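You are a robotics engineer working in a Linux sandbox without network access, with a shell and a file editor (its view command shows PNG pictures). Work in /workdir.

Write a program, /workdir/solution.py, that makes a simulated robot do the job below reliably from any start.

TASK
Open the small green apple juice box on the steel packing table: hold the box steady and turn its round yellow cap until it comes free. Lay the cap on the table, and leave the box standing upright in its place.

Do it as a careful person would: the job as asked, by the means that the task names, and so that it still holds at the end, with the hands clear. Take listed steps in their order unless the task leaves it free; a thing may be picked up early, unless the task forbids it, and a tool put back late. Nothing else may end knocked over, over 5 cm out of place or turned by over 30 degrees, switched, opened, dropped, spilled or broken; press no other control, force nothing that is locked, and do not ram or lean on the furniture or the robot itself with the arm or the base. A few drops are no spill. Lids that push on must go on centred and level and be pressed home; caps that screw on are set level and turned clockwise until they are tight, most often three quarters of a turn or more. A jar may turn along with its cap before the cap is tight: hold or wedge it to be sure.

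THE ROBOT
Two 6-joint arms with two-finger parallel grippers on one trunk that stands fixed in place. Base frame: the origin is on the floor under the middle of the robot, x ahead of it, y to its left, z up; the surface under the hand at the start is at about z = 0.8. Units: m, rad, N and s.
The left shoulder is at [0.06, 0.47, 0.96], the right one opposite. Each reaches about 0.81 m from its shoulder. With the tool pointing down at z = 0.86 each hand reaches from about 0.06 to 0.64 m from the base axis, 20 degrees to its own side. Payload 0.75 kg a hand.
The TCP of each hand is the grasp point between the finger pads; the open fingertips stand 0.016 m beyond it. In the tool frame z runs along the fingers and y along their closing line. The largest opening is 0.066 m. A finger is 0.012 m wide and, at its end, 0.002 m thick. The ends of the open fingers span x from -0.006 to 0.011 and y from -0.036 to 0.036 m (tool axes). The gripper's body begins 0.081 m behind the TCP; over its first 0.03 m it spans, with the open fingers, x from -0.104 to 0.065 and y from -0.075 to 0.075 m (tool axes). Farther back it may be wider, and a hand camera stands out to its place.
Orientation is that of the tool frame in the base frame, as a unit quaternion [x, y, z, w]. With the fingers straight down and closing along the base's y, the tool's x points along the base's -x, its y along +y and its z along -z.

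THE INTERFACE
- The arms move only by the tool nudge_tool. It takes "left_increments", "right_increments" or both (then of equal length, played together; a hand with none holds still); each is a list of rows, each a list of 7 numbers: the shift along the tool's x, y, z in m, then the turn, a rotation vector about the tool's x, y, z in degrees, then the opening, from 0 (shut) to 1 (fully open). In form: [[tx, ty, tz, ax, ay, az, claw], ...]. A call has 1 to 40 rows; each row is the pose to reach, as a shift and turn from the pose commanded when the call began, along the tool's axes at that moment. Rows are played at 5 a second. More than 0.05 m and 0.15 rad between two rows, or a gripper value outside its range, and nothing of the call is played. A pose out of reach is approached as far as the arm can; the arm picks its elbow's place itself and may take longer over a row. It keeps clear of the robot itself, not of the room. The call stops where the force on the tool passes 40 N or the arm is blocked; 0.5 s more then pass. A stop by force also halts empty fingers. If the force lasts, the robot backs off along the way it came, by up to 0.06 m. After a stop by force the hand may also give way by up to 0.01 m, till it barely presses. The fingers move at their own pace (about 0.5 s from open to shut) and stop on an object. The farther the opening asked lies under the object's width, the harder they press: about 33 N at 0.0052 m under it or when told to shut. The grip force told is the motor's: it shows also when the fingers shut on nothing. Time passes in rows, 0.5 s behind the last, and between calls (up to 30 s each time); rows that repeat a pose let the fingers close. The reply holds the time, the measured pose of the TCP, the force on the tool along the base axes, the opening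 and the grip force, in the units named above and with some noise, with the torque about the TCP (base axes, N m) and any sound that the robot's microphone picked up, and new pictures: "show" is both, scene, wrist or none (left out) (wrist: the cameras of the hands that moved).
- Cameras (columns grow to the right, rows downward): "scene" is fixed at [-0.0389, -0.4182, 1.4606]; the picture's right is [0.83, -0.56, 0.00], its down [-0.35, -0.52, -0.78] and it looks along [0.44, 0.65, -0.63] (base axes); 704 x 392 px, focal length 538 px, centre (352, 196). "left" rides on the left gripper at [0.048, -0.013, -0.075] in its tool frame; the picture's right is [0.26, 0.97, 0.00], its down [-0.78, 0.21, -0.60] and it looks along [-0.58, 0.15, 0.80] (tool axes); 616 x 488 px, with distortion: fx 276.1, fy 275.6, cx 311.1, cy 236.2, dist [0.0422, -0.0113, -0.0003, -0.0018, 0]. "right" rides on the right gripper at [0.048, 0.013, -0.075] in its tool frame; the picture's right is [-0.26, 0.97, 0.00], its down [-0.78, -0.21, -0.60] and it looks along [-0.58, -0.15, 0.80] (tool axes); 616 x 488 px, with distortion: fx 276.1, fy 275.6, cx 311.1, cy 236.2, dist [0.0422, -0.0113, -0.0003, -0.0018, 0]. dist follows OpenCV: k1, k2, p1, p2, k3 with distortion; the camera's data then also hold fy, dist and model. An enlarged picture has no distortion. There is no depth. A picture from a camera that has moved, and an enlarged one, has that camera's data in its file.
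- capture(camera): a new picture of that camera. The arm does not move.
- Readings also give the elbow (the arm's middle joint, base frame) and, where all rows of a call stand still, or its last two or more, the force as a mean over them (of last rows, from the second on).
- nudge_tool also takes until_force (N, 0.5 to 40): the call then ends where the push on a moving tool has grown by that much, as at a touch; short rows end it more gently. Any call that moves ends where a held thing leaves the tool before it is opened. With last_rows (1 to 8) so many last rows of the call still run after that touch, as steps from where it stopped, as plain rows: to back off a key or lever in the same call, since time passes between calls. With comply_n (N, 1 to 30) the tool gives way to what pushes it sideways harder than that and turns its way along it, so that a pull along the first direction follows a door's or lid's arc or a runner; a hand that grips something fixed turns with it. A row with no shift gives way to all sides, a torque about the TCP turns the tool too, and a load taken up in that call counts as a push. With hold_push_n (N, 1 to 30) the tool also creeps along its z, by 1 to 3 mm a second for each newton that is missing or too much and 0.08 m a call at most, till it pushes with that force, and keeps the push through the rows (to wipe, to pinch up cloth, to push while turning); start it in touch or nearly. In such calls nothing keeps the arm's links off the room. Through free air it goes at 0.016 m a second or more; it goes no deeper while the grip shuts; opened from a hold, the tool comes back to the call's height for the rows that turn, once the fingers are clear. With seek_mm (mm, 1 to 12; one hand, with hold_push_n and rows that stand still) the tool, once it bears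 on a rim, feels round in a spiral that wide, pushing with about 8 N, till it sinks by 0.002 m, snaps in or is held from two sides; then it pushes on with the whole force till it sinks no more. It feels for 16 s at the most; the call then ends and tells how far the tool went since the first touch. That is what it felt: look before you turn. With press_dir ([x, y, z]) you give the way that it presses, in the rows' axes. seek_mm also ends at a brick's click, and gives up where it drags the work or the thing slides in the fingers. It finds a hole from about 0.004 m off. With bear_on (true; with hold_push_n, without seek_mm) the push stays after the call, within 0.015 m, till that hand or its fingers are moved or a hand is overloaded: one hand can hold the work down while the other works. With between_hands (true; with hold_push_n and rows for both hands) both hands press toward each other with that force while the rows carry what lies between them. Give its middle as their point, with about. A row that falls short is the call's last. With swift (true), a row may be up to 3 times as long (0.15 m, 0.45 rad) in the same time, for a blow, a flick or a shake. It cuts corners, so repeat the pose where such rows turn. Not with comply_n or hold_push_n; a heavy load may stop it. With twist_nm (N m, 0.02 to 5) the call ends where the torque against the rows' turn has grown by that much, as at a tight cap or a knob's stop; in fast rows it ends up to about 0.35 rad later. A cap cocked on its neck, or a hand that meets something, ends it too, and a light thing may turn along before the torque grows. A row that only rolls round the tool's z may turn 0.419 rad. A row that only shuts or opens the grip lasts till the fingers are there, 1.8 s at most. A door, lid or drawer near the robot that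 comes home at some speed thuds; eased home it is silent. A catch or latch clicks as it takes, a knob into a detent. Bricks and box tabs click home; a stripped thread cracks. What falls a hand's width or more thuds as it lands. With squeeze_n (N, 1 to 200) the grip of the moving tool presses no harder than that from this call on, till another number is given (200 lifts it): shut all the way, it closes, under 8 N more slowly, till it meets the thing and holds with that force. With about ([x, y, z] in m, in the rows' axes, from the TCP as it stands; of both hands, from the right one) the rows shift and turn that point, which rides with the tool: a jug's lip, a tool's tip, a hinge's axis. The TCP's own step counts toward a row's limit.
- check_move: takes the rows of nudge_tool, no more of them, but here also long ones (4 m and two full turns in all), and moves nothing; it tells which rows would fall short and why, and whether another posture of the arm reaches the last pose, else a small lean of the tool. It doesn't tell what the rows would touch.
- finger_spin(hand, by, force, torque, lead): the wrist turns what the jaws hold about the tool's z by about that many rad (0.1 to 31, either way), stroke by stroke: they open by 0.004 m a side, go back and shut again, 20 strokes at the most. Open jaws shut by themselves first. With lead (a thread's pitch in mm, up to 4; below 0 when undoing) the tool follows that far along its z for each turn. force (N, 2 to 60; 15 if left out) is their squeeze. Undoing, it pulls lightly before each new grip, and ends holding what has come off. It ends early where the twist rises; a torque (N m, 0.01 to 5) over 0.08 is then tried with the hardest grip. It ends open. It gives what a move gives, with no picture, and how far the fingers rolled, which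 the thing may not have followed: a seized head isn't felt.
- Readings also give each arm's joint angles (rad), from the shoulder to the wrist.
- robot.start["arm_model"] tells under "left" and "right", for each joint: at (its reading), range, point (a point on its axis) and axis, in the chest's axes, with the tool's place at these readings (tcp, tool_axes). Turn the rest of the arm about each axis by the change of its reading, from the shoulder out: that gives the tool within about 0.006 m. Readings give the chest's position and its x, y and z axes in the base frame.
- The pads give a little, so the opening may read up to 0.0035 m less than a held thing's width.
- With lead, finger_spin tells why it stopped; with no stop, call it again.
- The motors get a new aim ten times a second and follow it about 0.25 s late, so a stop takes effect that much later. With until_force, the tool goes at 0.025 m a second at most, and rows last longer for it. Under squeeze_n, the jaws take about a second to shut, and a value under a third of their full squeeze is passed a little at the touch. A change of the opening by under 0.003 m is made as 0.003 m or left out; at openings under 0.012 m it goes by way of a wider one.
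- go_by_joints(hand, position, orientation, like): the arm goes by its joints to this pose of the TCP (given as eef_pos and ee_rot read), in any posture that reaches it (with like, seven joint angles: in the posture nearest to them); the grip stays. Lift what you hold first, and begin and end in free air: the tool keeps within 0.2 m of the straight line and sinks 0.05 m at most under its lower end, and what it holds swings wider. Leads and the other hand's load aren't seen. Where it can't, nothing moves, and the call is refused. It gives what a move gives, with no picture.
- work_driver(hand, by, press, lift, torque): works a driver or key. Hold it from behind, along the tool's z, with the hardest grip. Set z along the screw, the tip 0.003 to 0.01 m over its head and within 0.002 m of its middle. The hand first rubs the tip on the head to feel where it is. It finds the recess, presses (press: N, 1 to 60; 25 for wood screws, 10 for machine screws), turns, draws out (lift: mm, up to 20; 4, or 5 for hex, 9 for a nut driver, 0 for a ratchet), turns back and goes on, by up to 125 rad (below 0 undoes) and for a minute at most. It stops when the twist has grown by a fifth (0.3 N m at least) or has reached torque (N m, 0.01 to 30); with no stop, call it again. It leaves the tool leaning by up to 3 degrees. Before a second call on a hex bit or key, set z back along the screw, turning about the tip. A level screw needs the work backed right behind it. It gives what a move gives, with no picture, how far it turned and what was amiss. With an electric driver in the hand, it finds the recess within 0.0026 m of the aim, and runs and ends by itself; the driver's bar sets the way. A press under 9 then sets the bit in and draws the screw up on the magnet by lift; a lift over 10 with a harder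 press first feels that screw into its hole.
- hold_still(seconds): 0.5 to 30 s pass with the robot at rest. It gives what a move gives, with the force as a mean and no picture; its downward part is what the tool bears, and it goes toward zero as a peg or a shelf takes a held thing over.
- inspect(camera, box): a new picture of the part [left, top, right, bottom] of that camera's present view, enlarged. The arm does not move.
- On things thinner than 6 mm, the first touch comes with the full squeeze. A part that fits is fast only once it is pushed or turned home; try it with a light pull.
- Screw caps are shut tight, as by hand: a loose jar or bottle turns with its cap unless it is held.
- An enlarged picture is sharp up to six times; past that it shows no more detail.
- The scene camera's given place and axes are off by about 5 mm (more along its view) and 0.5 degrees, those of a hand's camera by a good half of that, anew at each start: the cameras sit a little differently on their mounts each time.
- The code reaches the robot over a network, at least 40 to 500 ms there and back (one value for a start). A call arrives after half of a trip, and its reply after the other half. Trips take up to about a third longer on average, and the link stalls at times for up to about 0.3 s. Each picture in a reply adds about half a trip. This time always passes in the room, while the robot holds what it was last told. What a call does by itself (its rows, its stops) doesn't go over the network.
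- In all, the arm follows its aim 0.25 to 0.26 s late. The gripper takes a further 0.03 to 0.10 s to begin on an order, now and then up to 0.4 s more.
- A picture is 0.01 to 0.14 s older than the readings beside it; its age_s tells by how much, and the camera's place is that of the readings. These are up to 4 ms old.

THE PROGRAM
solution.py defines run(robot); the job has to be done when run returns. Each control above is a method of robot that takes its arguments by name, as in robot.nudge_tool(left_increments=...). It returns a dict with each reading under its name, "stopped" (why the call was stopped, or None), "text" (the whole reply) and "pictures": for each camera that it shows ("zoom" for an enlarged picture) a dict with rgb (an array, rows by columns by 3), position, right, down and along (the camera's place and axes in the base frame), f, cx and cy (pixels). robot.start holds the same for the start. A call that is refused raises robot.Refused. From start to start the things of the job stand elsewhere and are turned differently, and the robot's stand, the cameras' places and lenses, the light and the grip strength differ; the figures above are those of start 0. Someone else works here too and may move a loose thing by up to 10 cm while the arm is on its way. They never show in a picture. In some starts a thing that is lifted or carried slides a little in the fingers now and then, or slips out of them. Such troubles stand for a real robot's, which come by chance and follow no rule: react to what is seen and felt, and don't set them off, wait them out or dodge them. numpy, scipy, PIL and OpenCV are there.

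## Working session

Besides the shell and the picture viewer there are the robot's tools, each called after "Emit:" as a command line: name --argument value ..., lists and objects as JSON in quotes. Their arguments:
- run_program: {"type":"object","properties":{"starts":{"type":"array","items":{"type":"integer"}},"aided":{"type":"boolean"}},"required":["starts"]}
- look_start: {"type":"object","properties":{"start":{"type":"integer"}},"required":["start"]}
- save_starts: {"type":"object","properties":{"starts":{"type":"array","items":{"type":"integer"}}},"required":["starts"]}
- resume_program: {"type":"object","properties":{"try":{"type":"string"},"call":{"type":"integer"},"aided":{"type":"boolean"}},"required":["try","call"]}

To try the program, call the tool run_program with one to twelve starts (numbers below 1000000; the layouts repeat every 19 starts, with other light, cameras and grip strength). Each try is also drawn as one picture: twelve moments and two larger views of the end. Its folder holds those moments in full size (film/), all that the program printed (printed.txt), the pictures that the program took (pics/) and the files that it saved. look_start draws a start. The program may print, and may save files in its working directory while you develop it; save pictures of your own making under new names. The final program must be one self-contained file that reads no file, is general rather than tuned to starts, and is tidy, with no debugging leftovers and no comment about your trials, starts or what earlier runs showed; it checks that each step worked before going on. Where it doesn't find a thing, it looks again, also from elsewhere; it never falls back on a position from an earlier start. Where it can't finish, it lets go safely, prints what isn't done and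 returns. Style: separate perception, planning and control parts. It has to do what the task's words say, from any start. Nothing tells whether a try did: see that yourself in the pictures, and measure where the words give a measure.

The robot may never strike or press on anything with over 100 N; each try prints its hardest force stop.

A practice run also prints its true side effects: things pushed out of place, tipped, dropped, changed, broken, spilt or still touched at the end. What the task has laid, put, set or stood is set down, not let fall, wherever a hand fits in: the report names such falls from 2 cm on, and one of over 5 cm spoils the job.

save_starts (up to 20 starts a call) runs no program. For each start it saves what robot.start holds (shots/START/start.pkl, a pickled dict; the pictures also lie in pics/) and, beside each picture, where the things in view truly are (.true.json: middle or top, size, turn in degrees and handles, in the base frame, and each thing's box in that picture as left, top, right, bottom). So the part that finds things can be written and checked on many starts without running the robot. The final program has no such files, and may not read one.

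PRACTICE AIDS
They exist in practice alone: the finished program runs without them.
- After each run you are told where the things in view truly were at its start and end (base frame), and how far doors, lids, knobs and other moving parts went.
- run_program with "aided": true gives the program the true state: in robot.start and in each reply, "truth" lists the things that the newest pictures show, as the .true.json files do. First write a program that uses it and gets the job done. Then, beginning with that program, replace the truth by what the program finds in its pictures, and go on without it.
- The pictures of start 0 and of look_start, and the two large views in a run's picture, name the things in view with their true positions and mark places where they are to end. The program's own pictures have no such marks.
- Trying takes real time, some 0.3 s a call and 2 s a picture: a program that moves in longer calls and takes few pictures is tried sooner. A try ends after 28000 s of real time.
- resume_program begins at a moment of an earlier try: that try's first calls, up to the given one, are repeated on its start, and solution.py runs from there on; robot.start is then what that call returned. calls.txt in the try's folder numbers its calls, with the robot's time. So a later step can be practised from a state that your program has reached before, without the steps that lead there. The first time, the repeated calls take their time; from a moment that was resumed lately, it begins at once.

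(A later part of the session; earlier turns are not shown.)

Emit:
run_program --starts '[600028,600035,600036,600037,600038,600039,600040,600041,600042,600043,600044,600045]' --aided true

```text
start 600028: the program ran to its end; ended at 129 s after 106 calls; force stops 0; side effects: none; picture: runs/050_start600028/film.png
truly, at the start (base frame, m): juice box middle [0.241, 0.058, 0.859], turned 73.0 degrees; lid middle [0.241, 0.058, 0.916], turned 73.0 degrees; tare key middle [0.517, 0.27, 0.841], slid to -0.0 (shut 0.0, open 0.002); rubber stamp middle [0.51, 0.17, 0.839], turned -90.0 degrees; marker pen middle [0.472, 0.35, 0.809], turned -90.0 degrees; void slip middle [0.51, -0.07, 0.8], its own corners [[0.468, -0.01, 0.8], [0.477, -0.135, 0.8], [0.552, -0.13, 0.8], [0.543, -0.005, 0.8]], 100% lying open; label roll middle [0.58, -0.05, 0.838], turned -90.0 degrees; packing slip middle [0.52, 0.07, 0.8], turned -90.0 degrees; parcel scale middle [0.638, 0.35, 0.826], turned -90.0 degrees; nut bag middle [0.6, -0.23, 0.815]; print key middle [0.677, 0.055, 0.89], slid to -0.0 (shut 0.0, open 0.002); ink pad middle [0.715, -0.085, 0.808], turned -90.0 degrees; label printer middle [0.727, 0.09, 0.844], turned -90.0 degrees; printer lid middle [0.763, 0.09, 0.903], turned to -0.0 degrees (shut 0.0, open 100.0); label roll middle [0.762, 0.09, 0.847], turned -90.0 degrees
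truly, at the end (base frame, m): juice box middle [0.244, 0.062, 0.859], turned 73.0 degrees; tare key middle [0.517, 0.27, 0.841], slid to -0.0 (shut 0.0, open 0.002); lid middle [0.391, 0.197, 0.805], turned 85.0 degrees; rubber stamp middle [0.51, 0.17, 0.839], turned -90.0 degrees; void slip middle [0.51, -0.07, 0.8], its own corners [[0.468, -0.01, 0.8], [0.477, -0.135, 0.8], [0.552, -0.13, 0.8], [0.543, -0.005, 0.8]], 100% lying open; marker pen middle [0.472, 0.35, 0.809], turned -90.0 degrees; label roll middle [0.58, -0.05, 0.838], turned -90.0 degrees; packing slip middle [0.52, 0.07, 0.8], turned -90.0 degrees; parcel scale middle [0.638, 0.35, 0.826], turned -90.0 degrees; nut bag middle [0.6, -0.23, 0.815]; print key middle [0.677, 0.055, 0.89], slid to -0.0 (shut 0.0, open 0.002); ink pad middle [0.715, -0.085, 0.808], turned -90.0 degrees; label printer middle [0.727, 0.09, 0.844], turned -90.0 degrees; printer lid middle [0.763, 0.09, 0.903], turned to -0.0 degrees (shut 0.0, open 100.0); label roll middle [0.762, 0.09, 0.847], turned -90.0 degrees
truly, parts that move: tare key slides from 0 (shut) to 2 (open) mm: -0 at the start, -0 to -0 on the way, -0 at the end; print key slides from 0 (shut) to 2 (open) mm: -0 at the start, -0 to -0 on the way, -0 at the end; printer lid turns from 0 (shut) to 100 (open) degrees: -0 at the start, -0 to -0 on the way, -0 at the end; tape gun roller turns from 0 (shut) to 360 (open) degrees: 0 at the start, 0 to 0 on the way, 0 at the end
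Note: fault blind
Done: the box stands open in its place and its cap lies on the table.

start 600035: the program ran to its end; ended at 120 s after 94 calls; force stops 0; side effects: none; picture: runs/050_start600035/film.png
truly, at the start (base frame, m): juice box middle [0.445, -0.107, 0.859], turned 45.0 degrees; lid middle [0.445, -0.107, 0.916], turned 45.0 degrees; rubber stamp middle [0.56, 0.12, 0.839], turned -90.0 degrees; void slip middle [0.56, -0.12, 0.8], its own corners [[0.518, -0.06, 0.8], [0.527, -0.185, 0.8], [0.602, -0.18, 0.8], [0.593, -0.055, 0.8]], 100% lying open; packing slip middle [0.57, 0.02, 0.8], turned -90.0 degrees; tare key middle [0.567, 0.22, 0.841], slid to -0.0 (shut 0.0, open 0.002); label roll middle [0.63, -0.1, 0.838], turned -90.0 degrees; nut bag middle [0.65, -0.28, 0.815]; marker pen middle [0.522, 0.3, 0.809], turned -90.0 degrees; print key middle [0.727, 0.005, 0.89], slid to -0.0 (shut 0.0, open 0.002); ink pad middle [0.765, -0.135, 0.808], turned -90.0 degrees; tape gun roll middle [0.625, -0.59, 0.888], turned to -0.0 degrees (shut 0.0, open 360.0)
truly, at the end (base frame, m): juice box middle [0.448, -0.111, 0.859], turned 43.0 degrees; lid middle [0.352, -0.242, 0.805], turned -116.0 degrees; rubber stamp middle [0.56, 0.12, 0.839], turned -90.0 degrees; void slip middle [0.56, -0.12, 0.8], its own corners [[0.518, -0.06, 0.8], [0.527, -0.185, 0.8], [0.602, -0.18, 0.8], [0.593, -0.055, 0.8]], 100% lying open; packing slip middle [0.57, 0.02, 0.8], turned -90.0 degrees; tare key middle [0.567, 0.22, 0.841], slid to -0.0 (shut 0.0, open 0.002); label roll middle [0.63, -0.1, 0.838], turned -90.0 degrees; nut bag middle [0.65, -0.28, 0.815]; marker pen middle [0.522, 0.3, 0.809], turned -90.0 degrees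; print key middle [0.727, 0.005, 0.89], slid to -0.0 (shut 0.0, open 0.002); ink pad middle [0.765, -0.135, 0.808], turned -90.0 degrees; tape gun roll middle [0.625, -0.59, 0.888], turned to -0.0 degrees (shut 0.0, open 360.0)
truly, parts that move: tare key slides from 0 (shut) to 2 (open) mm: -0 at the start, -0 to -0 on the way, -0 at the end; print key slides from 0 (shut) to 2 (open) mm: -0 at the start, -0 to -0 on the way, -0 at the end; tape gun roll turns from 0 (shut) to 360 (open) degrees: -0 at the start, -0 to -0 on the way, -0 at the end; tape gun roller turns from 0 (shut) to 360 (open) degrees: 0 at the start, 0 to 0 on the way, 0 at the end; printer lid turns from 0 (shut) to 100 (open) degrees: -0 at the start, -0 to -0 on the way, -0 at the end
Note: fault blind
Done: the box stands open in its place and its cap lies on the table.

start 600036: the program ran to its end; ended at 117 s after 91 calls; force stops 0; side effects: none; picture: runs/050_start600036/film.png
truly, at the start (base frame, m): juice box middle [0.333, -0.132, 0.859], turned 176.0 degrees; lid middle [0.333, -0.132, 0.916], turned 176.0 degrees; rubber stamp middle [0.51, 0.07, 0.839], turned -90.0 degrees; packing slip middle [0.52, -0.03, 0.8], turned -90.0 degrees; tare key middle [0.517, 0.17, 0.841], slid to -0.0 (shut 0.0, open 0.002); void slip middle [0.51, -0.17, 0.8], its own corners [[0.468, -0.11, 0.8], [0.477, -0.235, 0.8], [0.552, -0.23, 0.8], [0.543, -0.105, 0.8]], 100% lying open; marker pen middle [0.472, 0.25, 0.809], turned -90.0 degrees; label roll middle [0.58, -0.15, 0.838], turned -90.0 degrees; print key middle [0.677, -0.045, 0.89], slid to -0.0 (shut 0.0, open 0.002); nut bag middle [0.6, -0.33, 0.815]
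truly, at the end (base frame, m): juice box middle [0.337, -0.134, 0.859], turned 175.0 degrees; rubber stamp middle [0.51, 0.07, 0.839], turned -90.0 degrees; packing slip middle [0.52, -0.03, 0.8], turned -90.0 degrees; lid middle [0.349, -0.296, 0.805], turned 52.0 degrees; tare key middle [0.517, 0.17, 0.841], slid to -0.0 (shut 0.0, open 0.002); void slip middle [0.51, -0.17, 0.8], its own corners [[0.468, -0.11, 0.8], [0.477, -0.235, 0.8], [0.552, -0.23, 0.8], [0.543, -0.105, 0.8]], 100% lying open; marker pen middle [0.472, 0.25, 0.809], turned -90.0 degrees; label roll middle [0.58, -0.15, 0.838], turned -90.0 degrees; print key middle [0.677, -0.045, 0.89], slid to -0.0 (shut 0.0, open 0.002); nut bag middle [0.6, -0.33, 0.815]; label printer middle [0.727, -0.01, 0.844], turned -90.0 degrees
truly, parts that move: tare key slides from 0 (shut) to 2 (open) mm: -0 at the start, -0 to -0 on the way, -0 at the end; print key slides from 0 (shut) to 2 (open) mm: -0 at the start, -0 to -0 on the way, -0 at the end; printer lid turns from 0 (shut) to 100 (open) degrees: -0 at the start, -0 to -0 on the way, -0 at the end; tape gun roller turns from 0 (shut) to 360 (open) degrees: 0 at the start, 0 to 0 on the way, 0 at the end; tape gun roll turns from 0 (shut) to 360 (open) degrees: -0 at the start, -0 to -0 on the way, -0 at the end
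Note: fault blind
Done: the box stands open in its place and its cap lies on the table.

start 600037: the program ran to its end; ended at 101 s after 90 calls; force stops 0; side effects: none; picture: runs/050_start600037/film.png
truly, at the start (base frame, m): juice box middle [0.432, 0.06, 0.859], turned -106.0 degrees; lid middle [0.432, 0.06, 0.916], turned -106.0 degrees; tare key middle [0.517, 0.22, 0.841], slid to -0.0 (shut 0.0, open 0.002); marker pen middle [0.472, 0.3, 0.809], turned -90.0 degrees; rubber stamp middle [0.51, 0.12, 0.839], turned -90.0 degrees; void slip middle [0.51, -0.12, 0.8], its own corners [[0.468, -0.06, 0.8], [0.477, -0.185, 0.8], [0.552, -0.18, 0.8], [0.543, -0.055, 0.8]], 100% lying open; packing slip middle [0.52, 0.02, 0.8], turned -90.0 degrees; label roll middle [0.58, -0.1, 0.838], turned -90.0 degrees; parcel scale middle [0.638, 0.3, 0.826], turned -90.0 degrees; print key middle [0.677, 0.005, 0.89], slid to -0.0 (shut 0.0, open 0.002); label printer middle [0.727, 0.04, 0.844], turned -90.0 degrees; long parcel carton right flap middle [0.397, 0.661, 1.049], turned to 0.0 degrees (shut 90.0, open -10.0)
truly, at the end (base frame, m): juice box middle [0.436, 0.064, 0.859], turned -105.0 degrees; lid middle [0.35, 0.206, 0.805], turned -83.0 degrees; tare key middle [0.517, 0.22, 0.841], slid to -0.0 (shut 0.0, open 0.002); marker pen middle [0.472, 0.3, 0.809], turned -90.0 degrees; rubber stamp middle [0.51, 0.12, 0.839], turned -90.0 degrees; void slip middle [0.51, -0.12, 0.8], its own corners [[0.468, -0.06, 0.8], [0.477, -0.185, 0.8], [0.552, -0.18, 0.8], [0.543, -0.055, 0.8]], 100% lying open; packing slip middle [0.52, 0.02, 0.8], turned -90.0 degrees; label roll middle [0.58, -0.1, 0.838], turned -90.0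 degrees; parcel scale middle [0.638, 0.3, 0.826], turned -90.0 degrees; print key middle [0.677, 0.005, 0.89], slid to -0.0 (shut 0.0, open 0.002); long parcel carton right flap middle [0.397, 0.661, 1.049], turned to 0.0 degrees (shut 90.0, open -10.0); label printer middle [0.727, 0.04, 0.844], turned -90.0 degrees
truly, parts that move: tare key slides from 0 (shut) to 2 (open) mm: -0 at the start, -0 to -0 on the way, -0 at the end; print key slides from 0 (shut) to 2 (open) mm: -0 at the start, -0 to -0 on the way, -0 at the end; long parcel carton right flap turns from 90 (shut) to -10 (open) degrees: 0 at the start, 0 to 0 on the way, 0 at the end; printer lid turns from 0 (shut) to 100 (open) degrees: -0 at the start, -0 to -0 on the way, -0 at the end
Note: fault blind
Done: the box stands open in its place and its cap lies on the table.

start 600038: the program ran to its end; ended at 119 s after 98 calls; force stops 0; side effects: none; picture: runs/050_start600038/film.png
truly, at the start (base frame, m): juice box middle [0.39, -0.03, 0.859], turned -54.0 degrees; lid middle [0.39, -0.03, 0.916], turned -54.0 degrees; rubber stamp middle [0.51, 0.17, 0.839], turned -90.0 degrees; void slip middle [0.51, -0.07, 0.8], its own corners [[0.468, -0.01, 0.8], [0.477, -0.135, 0.8], [0.552, -0.13, 0.8], [0.543, -0.005, 0.8]], 100% lying open; packing slip middle [0.52, 0.07, 0.8], turned -90.0 degrees; tare key middle [0.517, 0.27, 0.841], slid to -0.0 (shut 0.0, open 0.002); label roll middle [0.58, -0.05, 0.838], turned -90.0 degrees; marker pen middle [0.472, 0.35, 0.809], turned -90.0 degrees; nut bag middle [0.6, -0.23, 0.815]
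truly, at the end (base frame, m): juice box middle [0.394, -0.033, 0.859], turned -56.0 degrees; lid middle [0.35, -0.178, 0.805], turned 149.0 degrees; rubber stamp middle [0.51, 0.17, 0.839], turned -90.0 degrees; packing slip middle [0.52, 0.07, 0.8], turned -90.0 degrees; void slip middle [0.51, -0.07, 0.8], its own corners [[0.468, -0.01, 0.8], [0.477, -0.135, 0.8], [0.552, -0.13, 0.8], [0.543, -0.005, 0.8]], 100% lying open; tare key middle [0.517, 0.27, 0.841], slid to -0.0 (shut 0.0, open 0.002); label roll middle [0.58, -0.05, 0.838], turned -90.0 degrees; marker pen middle [0.472, 0.35, 0.809], turned -90.0 degrees; print key middle [0.677, 0.055, 0.89], slid to -0.0 (shut 0.0, open 0.002)
truly, parts that move: tare key slides from 0 (shut) to 2 (open) mm: -0 at the start, -0 to -0 on the way, -0 at the end; print key slides from 0 (shut) to 2 (open) mm: -0 at the start, -0 to -0 on the way, -0 at the end; printer lid turns from 0 (shut) to 100 (open) degrees: -0 at the start, -0 to -0 on the way, -0 at the end; tape gun roller turns from 0 (shut) to 360 (open) degrees: 0 at the start, 0 to 0 on the way, 0 at the end; tape gun roll turns from 0 (shut) to 360 (open) degrees: -0 at the start, -0 to -0 on the way, -0 at the end
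Note: fault blind
Done: the box stands open in its place and its cap lies on the table.

start 600039: the program ran to its end; ended at 142 s after 129 calls; force stops 0; side effects: none; picture: runs/050_start600039/film.png
truly, at the start (base frame, m): juice box middle [0.319, -0.011, 0.859], turned -63.0 degrees; lid middle [0.319, -0.011, 0.916], turned -63.0 degrees; void slip middle [0.51, -0.17, 0.8], its own corners [[0.468, -0.11, 0.8], [0.477, -0.235, 0.8], [0.552, -0.23, 0.8], [0.543, -0.105, 0.8]], 100% lying open; label roll middle [0.58, -0.15, 0.838], turned -90.0 degrees; tare key middle [0.517, 0.17, 0.841], slid to -0.0 (shut 0.0, open 0.002); rubber stamp middle [0.51, 0.07, 0.839], turned -90.0 degrees; packing slip middle [0.52, -0.03, 0.8], turned -90.0 degrees; marker pen middle [0.472, 0.25, 0.809], turned -90.0 degrees; print key middle [0.677, -0.045, 0.89], slid to -0.0 (shut 0.0, open 0.002); nut bag middle [0.6, -0.33, 0.815]
truly, at the end (base frame, m): juice box middle [0.322, -0.016, 0.859], turned -63.0 degrees; lid middle [0.352, -0.228, 0.805], turned -71.0 degrees; void slip middle [0.51, -0.17, 0.8], its own corners [[0.468, -0.11, 0.8], [0.477, -0.235, 0.8], [0.552, -0.23, 0.8], [0.543, -0.105, 0.8]], 100% lying open; tare key middle [0.517, 0.17, 0.841], slid to -0.0 (shut 0.0, open 0.002); label roll middle [0.58, -0.15, 0.838], turned -90.0 degrees; rubber stamp middle [0.51, 0.07, 0.839], turned -90.0 degrees; packing slip middle [0.52, -0.03, 0.8], turned -90.0 degrees; marker pen middle [0.472, 0.25, 0.809], turned -90.0 degrees; print key middle [0.677, -0.045, 0.89], slid to -0.0 (shut 0.0, open 0.002); nut bag middle [0.6, -0.33, 0.815]
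truly, parts that move: tare key slides from 0 (shut) to 2 (open) mm: -0 at the start, -0 to -0 on the way, -0 at the end; print key slides from 0 (shut) to 2 (open) mm: -0 at the start, -0 to -0 on the way, -0 at the end; printer lid turns from 0 (shut) to 100 (open) degrees: -0 at the start, -0 to -0 on the way, -0 at the end; long parcel carton right flap turns from 90 (shut) to -10 (open) degrees: 0 at the start, 0 to 0 on the way, 0 at the end; long parcel carton front flap turns from 90 (shut) to -10 (open) degrees: -10 at the start, -10 to -10 on the way, -10 at the end; long parcel carton back flap turns from 90 (shut) to -10 (open) degrees: -7 at the start, -7 to -7 on the way, -7 at the end; long parcel carton left flap turns from 90 (shut) to -10 (open) degrees: 1.4 at the start, 1.4 to 1.4 on the way, 1.4 at the end
Note: fault blind
Note: fault drop_carry:1.0
Note: INJECTED drop at [ 351.2 -158.   956. ] 0.0
Done: the box stands open in its place and its cap lies on the table.

start 600040: the program ran to its end; ended at 172 s after 123 calls; force stops 0; side effects: none; picture: runs/050_start600040/film.png
truly, at the start (base frame, m): juice box middle [0.339, -0.035, 0.859], turned -162.0 degrees; lid middle [0.339, -0.035, 0.916], turned -162.0 degrees; rubber stamp middle [0.56, 0.07, 0.839], turned -90.0 degrees; tare key middle [0.567, 0.17, 0.841], slid to -0.0 (shut 0.0, open 0.002); void slip middle [0.56, -0.17, 0.8], its own corners [[0.518, -0.11, 0.8], [0.527, -0.235, 0.8], [0.602, -0.23, 0.8], [0.593, -0.105, 0.8]], 100% lying open; marker pen middle [0.522, 0.25, 0.809], turned -90.0 degrees; label roll middle [0.63, -0.15, 0.838], turned -90.0 degrees; packing slip middle [0.57, -0.03, 0.8], turned -90.0 degrees
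truly, at the end (base frame, m): juice box middle [0.34, -0.039, 0.859], turned -160.0 degrees; lid middle [0.349, -0.235, 0.805], turned -174.0 degrees; void slip middle [0.56, -0.17, 0.8], its own corners [[0.518, -0.11, 0.8], [0.527, -0.235, 0.8], [0.602, -0.23, 0.8], [0.593, -0.105, 0.8]], 100% lying open; marker pen middle [0.522, 0.25, 0.809], turned -90.0 degrees; packing slip middle [0.57, -0.03, 0.8], turned -90.0 degrees; label roll middle [0.63, -0.15, 0.838], turned -90.0 degrees
truly, parts that move: tare key slides from 0 (shut) to 2 (open) mm: -0 at the start, -0 to -0 on the way, -0 at the end; print key slides from 0 (shut) to 2 (open) mm: -0 at the start, -0 to -0 on the way, -0 at the end
Note: fault drop_carry:1.0
Note: INJECTED drop at [ 351.1 -163.3  960.8] 0.0
Done: the box stands open in its place and its cap lies on the table.

start 600041: the program ran to its end; ended at 406 s after 405 calls; force stops 0; side effects: none; picture: runs/050_start600041/film.png
truly, at the start (base frame, m): juice box middle [0.453, 0.08, 0.859], turned -12.0 degrees; lid middle [0.453, 0.08, 0.916], turned -12.0 degrees; tare key middle [0.517, 0.22, 0.841], slid to -0.0 (shut 0.0, open 0.002); marker pen middle [0.472, 0.3, 0.809], turned -90.0 degrees; rubber stamp middle [0.51, 0.12, 0.839], turned -90.0 degrees; void slip middle [0.51, -0.12, 0.8], its own corners [[0.468, -0.06, 0.8], [0.477, -0.185, 0.8], [0.552, -0.18, 0.8], [0.543, -0.055, 0.8]], 100% lying open; packing slip middle [0.52, 0.02, 0.8], turned -90.0 degrees; parcel scale middle [0.638, 0.3, 0.826], turned -90.0 degrees; label roll middle [0.58, -0.1, 0.838], turned -90.0 degrees; print key middle [0.677, 0.005, 0.89], slid to -0.0 (shut 0.0, open 0.002); long parcel carton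 right flap middle [0.397, 0.661, 1.049], turned to 0.0 degrees (shut 90.0, open -10.0)
truly, at the end (base frame, m): juice box middle [0.454, 0.075, 0.859], turned -13.0 degrees; lid middle [0.348, 0.263, 0.805], turned -7.0 degrees; tare key middle [0.517, 0.22, 0.841], slid to -0.0 (shut 0.0, open 0.002); marker pen middle [0.472, 0.3, 0.809], turned -90.0 degrees; rubber stamp middle [0.51, 0.12, 0.839], turned -90.0 degrees; void slip middle [0.51, -0.12, 0.8], its own corners [[0.468, -0.06, 0.8], [0.477, -0.185, 0.8], [0.552, -0.18, 0.8], [0.543, -0.055, 0.8]], 100% lying open; packing slip middle [0.52, 0.02, 0.8], turned -90.0 degrees; parcel scale middle [0.638, 0.3, 0.826], turned -90.0 degrees; label roll middle [0.58, -0.1, 0.838], turned -90.0 degrees; print key middle [0.677, 0.005, 0.89], slid to -0.0 (shut 0.0, open 0.002); long parcel carton right flap middle [0.397, 0.661, 1.049], turned to 0.0 degrees (shut 90.0, open -10.0); nut bag middle [0.6, -0.28, 0.815]
truly, parts that move: tare key slides from 0 (shut) to 2 (open) mm: -0 at the start, -0 to -0 on the way, -0 at the end; print key slides from 0 (shut) to 2 (open) mm: -0 at the start, -0 to -0 on the way, -0 at the end; long parcel carton right flap turns from 90 (shut) to -10 (open) degrees: 0 at the start, 0 to 0 on the way, 0 at the end; printer lid turns from 0 (shut) to 100 (open) degrees: -0 at the start, -0 to -0 on the way, -0 at the end
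Note: fault drop_carry:1.0
Note: INJECTED drop at [340.1 249.7 963.6] 0.0
Not done: laying the cap on the table (repeated attempts failed).

start 600042: the program ran to its end; ended at 2 s after 3 calls; force stops 0; side effects: none; picture: runs/050_start600042/film.png
truly, at the start (base frame, m): juice box middle [0.424, 0.078, 0.859], turned -153.0 degrees; lid middle [0.424, 0.078, 0.916], turned -153.0 degrees; rubber stamp middle [0.51, 0.17, 0.839], turned -90.0 degrees; tare key middle [0.517, 0.27, 0.841], slid to -0.0 (shut 0.0, open 0.002); marker pen middle [0.472, 0.35, 0.809], turned -90.0 degrees; packing slip middle [0.52, 0.07, 0.8], turned -90.0 degrees; void slip middle [0.51, -0.07, 0.8], its own corners [[0.468, -0.01, 0.8], [0.477, -0.135, 0.8], [0.552, -0.13, 0.8], [0.543, -0.005, 0.8]], 100% lying open; label roll middle [0.58, -0.05, 0.838], turned -90.0 degrees; print key middle [0.677, 0.055, 0.89], slid to -0.0 (shut 0.0, open 0.002); nut bag middle [0.6, -0.23, 0.815]; parcel scale middle [0.638, 0.35, 0.826], turned -90.0 degrees; label printer middle [0.727, 0.09, 0.844], turned -90.0 degrees; printer lid middle [0.763, 0.09, 0.903], turned to -0.0 degrees (shut 0.0, open 100.0); ink pad middle [0.715, -0.085, 0.808], turned -90.0 degrees; label roll middle [0.762, 0.09, 0.847], turned -90.0 degrees
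truly, at the end (base frame, m): juice box middle [0.424, 0.078, 0.859], turned -153.0 degrees; lid middle [0.424, 0.078, 0.916], turned -153.0 degrees; rubber stamp middle [0.51, 0.17, 0.839], turned -90.0 degrees; tare key middle [0.517, 0.27, 0.841], slid to -0.0 (shut 0.0, open 0.002); marker pen middle [0.472, 0.35, 0.809], turned -90.0 degrees; packing slip middle [0.52, 0.07, 0.8], turned -90.0 degrees; void slip middle [0.51, -0.07, 0.8], its own corners [[0.468, -0.01, 0.8], [0.477, -0.135, 0.8], [0.552, -0.13, 0.8], [0.543, -0.005, 0.8]], 100% lying open; label roll middle [0.58, -0.05, 0.838], turned -90.0 degrees; print key middle [0.677, 0.055, 0.89], slid to -0.0 (shut 0.0, open 0.002); nut bag middle [0.6, -0.23, 0.815]; parcel scale middle [0.638, 0.35, 0.826], turned -90.0 degrees; label printer middle [0.727, 0.09, 0.844], turned -90.0 degrees; printer lid middle [0.763, 0.09, 0.903], turned to -0.0 degrees (shut 0.0, open 100.0); ink pad middle [0.715, -0.085, 0.808], turned -90.0 degrees; label roll middle [0.762, 0.09, 0.847], turned -90.0 degrees
truly, parts that move: tare key slides from 0 (shut) to 2 (open) mm: -0 at the start, -0 to -0 on the way, -0 at the end; print key slides from 0 (shut) to 2 (open) mm: -0 at the start, -0 to -0 on the way, -0 at the end; printer lid turns from 0 (shut) to 100 (open) degrees: -0 at the start, -0 to -0 on the way, -0 at the end
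Note: fault blind
Note: fault moved:0.07:0.05:1
Note: INJECTED offset
Not done: opening the box and laying its cap on the table (the hands cannot get at the box).

start 600043: the program ran to its end; ended at 122 s after 99 calls; force stops 0; side effects: none; picture: runs/050_start600043/film.png
truly, at the start (base frame, m): juice box middle [0.35, 0.116, 0.859], turned -170.0 degrees; lid middle [0.35, 0.116, 0.916], turned -170.0 degrees; void slip middle [0.51, -0.12, 0.8], its own corners [[0.468, -0.06, 0.8], [0.477, -0.185, 0.8], [0.552, -0.18, 0.8], [0.543, -0.055, 0.8]], 100% lying open; packing slip middle [0.52, 0.02, 0.8], turned -90.0 degrees; label roll middle [0.58, -0.1, 0.838], turned -90.0 degrees; rubber stamp middle [0.51, 0.12, 0.839], turned -90.0 degrees; tare key middle [0.517, 0.22, 0.841], slid to -0.0 (shut 0.0, open 0.002); marker pen middle [0.472, 0.3, 0.809], turned -90.0 degrees; print key middle [0.677, 0.005, 0.89], slid to -0.0 (shut 0.0, open 0.002); nut bag middle [0.6, -0.28, 0.815]; parcel scale middle [0.638, 0.3, 0.826], turned -90.0 degrees; label printer middle [0.727, 0.04, 0.844], turned -90.0 degrees; long parcel carton right flap middle [0.397, 0.661, 1.049], turned to 0.0 degrees (shut 90.0, open -10.0); ink pad middle [0.715, -0.135, 0.808], turned -90.0 degrees; printer lid middle [0.763, 0.04, 0.903], turned to -0.0 degrees (shut 0.0, open 100.0)
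truly, at the end (base frame, m): juice box middle [0.351, 0.119, 0.859], turned -170.0 degrees; void slip middle [0.51, -0.12, 0.8], its own corners [[0.468, -0.06, 0.8], [0.477, -0.185, 0.8], [0.552, -0.18, 0.8], [0.543, -0.055, 0.8]], 100% lying open; packing slip middle [0.52, 0.02, 0.8], turned -90.0 degrees; lid middle [0.35, 0.274, 0.805], turned 172.0 degrees; label roll middle [0.58, -0.1, 0.838], turned -90.0 degrees; rubber stamp middle [0.51, 0.12, 0.839], turned -90.0 degrees; tare key middle [0.517, 0.22, 0.841], slid to -0.0 (shut 0.0, open 0.002); marker pen middle [0.472, 0.3, 0.809], turned -90.0 degrees; print key middle [0.677, 0.005, 0.89], slid to -0.0 (shut 0.0, open 0.002); nut bag middle [0.6, -0.28, 0.815]; label printer middle [0.727, 0.04, 0.844], turned -90.0 degrees; ink pad middle [0.715, -0.135, 0.808], turned -90.0 degrees; parcel scale middle [0.638, 0.3, 0.826], turned -90.0 degrees; long parcel carton right flap middle [0.397, 0.661, 1.049], turned to 0.0 degrees (shut 90.0, open -10.0); printer lid middle [0.763, 0.04, 0.903], turned to -0.0 degrees (shut 0.0, open 100.0); label roll middle [0.762, 0.04, 0.847], turned -90.0 degrees
truly, parts that move: tare key slides from 0 (shut) to 2 (open) mm: -0 at the start, -0 to -0 on the way, -0 at the end; print key slides from 0 (shut) to 2 (open) mm: -0 at the start, -0 to -0 on the way, -0 at the end; long parcel carton right flap turns from 90 (shut) to -10 (open) degrees: 0 at the start, 0 to 0 on the way, 0 at the end; printer lid turns from 0 (shut) to 100 (open) degrees: -0 at the start, -0 to -0 on the way, -0 at the end
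Note: fault moved:-0.06:0.07:2
Note: INJECTED offset
Note: INJECTED offset
Done: the box stands open in its place and its cap lies on the table.

start 600044: the program ran to its end; ended at 160 s after 100 calls; force stops 0; side effects: none; picture: runs/050_start600044/film.png
truly, at the start (base frame, m): juice box middle [0.398, 0.092, 0.859], turned -99.0 degrees; lid middle [0.398, 0.092, 0.916], turned -99.0 degrees; void slip middle [0.51, -0.12, 0.8], its own corners [[0.468, -0.06, 0.8], [0.477, -0.185, 0.8], [0.552, -0.18, 0.8], [0.543, -0.055, 0.8]], 100% lying open; packing slip middle [0.52, 0.02, 0.8], turned -90.0 degrees; rubber stamp middle [0.51, 0.12, 0.839], turned -90.0 degrees; label roll middle [0.58, -0.1, 0.838], turned -90.0 degrees; tare key middle [0.517, 0.22, 0.841], slid to -0.0 (shut 0.0, open 0.002); marker pen middle [0.472, 0.3, 0.809], turned -90.0 degrees; print key middle [0.677, 0.005, 0.89], slid to -0.0 (shut 0.0, open 0.002)
truly, at the end (base frame, m): juice box middle [0.397, 0.096, 0.859], turned -94.0 degrees; void slip middle [0.51, -0.12, 0.8], its own corners [[0.468, -0.06, 0.8], [0.477, -0.185, 0.8], [0.552, -0.18, 0.8], [0.543, -0.055, 0.8]], 100% lying open; packing slip middle [0.52, 0.02, 0.8], turned -90.0 degrees; rubber stamp middle [0.51, 0.12, 0.839], turned -90.0 degrees; label roll middle [0.58, -0.1, 0.838], turned -90.0 degrees; lid middle [0.351, 0.258, 0.805], turned -91.0 degrees; tare key middle [0.517, 0.22, 0.841], slid to -0.0 (shut 0.0, open 0.002); marker pen middle [0.472, 0.3, 0.809], turned -90.0 degrees; print key middle [0.677, 0.005, 0.89], slid to -0.0 (shut 0.0, open 0.002)
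truly, parts that move: tare key slides from 0 (shut) to 2 (open) mm: -0 at the start, -0 to -0 on the way, -0 at the end; print key slides from 0 (shut) to 2 (open) mm: -0 at the start, -0 to -0 on the way, -0 at the end; printer lid turns from 0 (shut) to 100 (open) degrees: -0 at the start, -0 to -0 on the way, -0 at the end; long parcel carton right flap turns from 90 (shut) to -10 (open) degrees: 0 at the start, 0 to 0 on the way, 0 at the end
Note: fault blind
Done: the box stands open in its place and its cap lies on the table.

start 600045: the program ran to its end; ended at 167 s after 121 calls; force stops 0; side effects: none; picture: runs/050_start600045/film.png
truly, at the start (base frame, m): juice box middle [0.24, 0.132, 0.859], turned 85.0 degrees; tape gun roll middle [0.575, -0.54, 0.888], turned to -0.0 degrees (shut 0.0, open 360.0); tape gun roller middle [0.518, -0.54, 0.812], turned to 0.0 degrees (shut 0.0, open 360.0); lid middle [0.24, 0.132, 0.916], turned 85.0 degrees; marker pen middle [0.472, 0.35, 0.809], turned -90.0 degrees; tape gun middle [0.616, -0.54, 0.85], turned 0.0 degrees; tare key middle [0.517, 0.27, 0.841], slid to -0.0 (shut 0.0, open 0.002); long parcel carton right flap middle [0.397, 0.711, 1.049], turned to 0.0 degrees (shut 90.0, open -10.0); rubber stamp middle [0.51, 0.17, 0.839], turned -90.0 degrees; nut bag middle [0.6, -0.23, 0.815]; sealer timer dial middle [0.731, -0.435, 0.813], turned to 30.0 degrees (shut -90.0, open 90.0); sealer arm middle [0.78, -0.328, 0.917], turned to -22.0 degrees (shut -22.0, open 1.0); parcel scale middle [0.638, 0.35, 0.826], turned -90.0 degrees; bag sealer middle [0.782, -0.37, 0.841], turned -90.0 degrees
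truly, at the end (base frame, m): juice box middle [0.244, 0.138, 0.859], turned 90.0 degrees; tape gun roll middle [0.575, -0.54, 0.888], turned to -0.0 degrees (shut 0.0, open 360.0); tape gun roller middle [0.518, -0.54, 0.812], turned to 0.0 degrees (shut 0.0, open 360.0); lid middle [0.351, 0.344, 0.805], turned 112.0 degrees; tape gun middle [0.616, -0.54, 0.85], turned 0.0 degrees; marker pen middle [0.472, 0.35, 0.809], turned -90.0 degrees; tare key middle [0.517, 0.27, 0.841], slid to -0.0 (shut 0.0, open 0.002); rubber stamp middle [0.51, 0.17, 0.839], turned -90.0 degrees; nut bag middle [0.6, -0.23, 0.815]; sealer timer dial middle [0.731, -0.435, 0.813], turned to 30.0 degrees (shut -90.0, open 90.0); sealer arm middle [0.78, -0.328, 0.917], turned to -22.0 degrees (shut -22.0, open 1.0); parcel scale middle [0.638, 0.35, 0.826], turned -90.0 degrees; bag sealer middle [0.782, -0.37, 0.841], turned -90.0 degrees
truly, parts that move: tape gun roll turns from 0 (shut) to 360 (open) degrees: -0 at the start, -0 to -0 on the way, -0 at the end; tape gun roller turns from 0 (shut) to 360 (open) degrees: 0 at the start, 0 to 0 on the way, 0 at the end; tare key slides from 0 (shut) to 2 (open) mm: -0 at the start, -0 to -0 on the way, -0 at the end; long parcel carton right flap turns from 90 (shut) to -10 (open) degrees: 0 at the start, 0 to 0 on the way, 0 at the end; sealer timer dial turns from -90 (shut) to 90 (open) degrees: 30 at the start, 30 to 30 on the way, 30 at the end; sealer arm turns from -22 (shut) to 1 (open) degrees: -22 at the start, -22 to -22 on the way, -22 at the end; print key slides from 0 (shut) to 2 (open) mm: -0 at the start, -0 to -0 on the way, -0 at the end; long parcel carton front flap turns from 90 (shut) to -10 (open) degrees: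 -10 at the start, -10 to -10 on the way, -10 at the end
Note: fault drop_carry:1.0
Note: INJECTED drop at [309.8 263.9 962.8] 0.0
Done: the box stands open in its place and its cap lies on the table.
```

```bash
cd /workdir; ls runs/050_start600041; grep -n -E "laid at|released|patches|^cap |Note|Not done|stopped|STOP" runs/050_start600041/debug.txt | cut -c1-220 | head -120
```

```text
calls.txt
debug.txt
film
film.png
log.pkl
pics
printed.txt
sheet.png
solution.py
1:Note: fault drop_carry:1.0
60:cap in hand [ 3.   3.4 13.3]
100:cap in hand [ 1.2  2.3 15.7]
119:cap in hand [ 3.1  1.7 14.9]
211:cap in hand [ 1.7  1.8 16.1]
251:Note: INJECTED drop at [340.1 249.7 963.6] 0.0
269:patches scene [] near [458.   81.8 800. ]
270:patches left [array([358.4, 243.3, 800. ])] near [458.   81.8 800. ]
271:cap [358.1 243.2 800. ] size 0.98 misfit 0.013
278:patches left [array([355.6, 248.7, 800. ])] near [358.1 243.2 800. ]
279:cap [355.6 248.8 800. ] size 0.98 misfit 0.007
285:patches left [array([351.3, 250.9, 800. ])] near [355.6 248.8 800. ]
286:cap [351.5 251.1 800. ] size 0.97 misfit 0.005
292:patches left [array([348.8, 252.1, 800. ])] near [351.5 251.1 800. ]
293:cap [348.9 252.2 800. ] size 0.97 misfit 0.008
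305:patches scene [] near [458.   81.8 800. ]
306:patches left [array([358.5, 243.4, 800. ])] near [458.   81.8 800. ]
307:cap [358.2 243.3 800. ] size 0.98 misfit 0.014
314:patches left [array([355.8, 248.9, 800. ])] near [358.2 243.3 800. ]
315:cap [355.9 248.9 800. ] size 0.98 misfit 0.006
321:patches left [array([351.3, 250.9, 800. ])] near [355.9 248.9 800. ]
322:cap [351.6 251.1 800. ] size 0.97 misfit 0.005
328:patches left [array([348.7, 252. , 800. ])] near [351.6 251.1 800. ]
329:cap [348.9 252.3 800. ] size 0.97 misfit 0.008
341:patches scene [] near [458.1  82.  800. ]
342:patches left [array([358.4, 243.5, 800. ])] near [458.1  82.  800. ]
343:cap [358.2 243.6 800. ] size 0.98 misfit 0.013
350:patches left [array([355.8, 248.8, 800. ])] near [358.2 243.6 800. ]
351:cap [355.9 248.8 800. ] size 0.98 misfit 0.008
357:patches left [array([351.4, 251. , 800. ])] near [355.9 248.8 800. ]
358:cap [351.7 251.1 800. ] size 0.97 misfit 0.004
364:patches left [array([348.8, 252.1, 800. ])] near [351.7 251.1 800. ]
365:cap [349.1 252.3 800. ] size 0.97 misfit 0.008
377:patches scene [] near [458.   81.8 800. ]
378:patches left [array([358.7, 243.6, 800. ])] near [458.   81.8 800. ]
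379:cap [358.7 243.7 800. ] size 0.98 misfit 0.013
386:patches left [array([355.7, 249. , 800. ])] near [358.7 243.7 800. ]
387:cap [355.9 249.  800. ] size 0.98 misfit 0.008
393:patches left [array([351.5, 250.9, 800. ])] near [355.9 249.  800. ]
394:cap [351.8 251.  800. ] size 0.97 misfit 0.005
400:patches left [array([348.7, 252.1, 800. ])] near [351.8 251.  800. ]
401:cap [348.9 252.2 800. ] size 0.97 misfit 0.009
413:patches scene [] near [458.1  82.  800. ]
414:patches left [array([358.4, 243.1, 800. ])] near [458.1  82.  800. ]
415:cap [358.3 243.1 800. ] size 0.98 misfit 0.012
422:patches left [array([355.6, 249. , 800. ])] near [358.3 243.1 800. ]
423:cap [355.8 249.  800. ] size 0.98 misfit 0.010
427:patches left [array([351.6, 251.1, 800. ])] near [355.8 249.  800. ]
428:cap [351.8 251.2 800. ] size 0.97 misfit 0.006
434:patches left [array([348.8, 252.1, 800. ])] near [351.8 251.2 800. ]
435:cap [349.  252.1 800. ] size 0.97 misfit 0.008
446:Not done: laying the cap on the table (repeated attempts failed).
```

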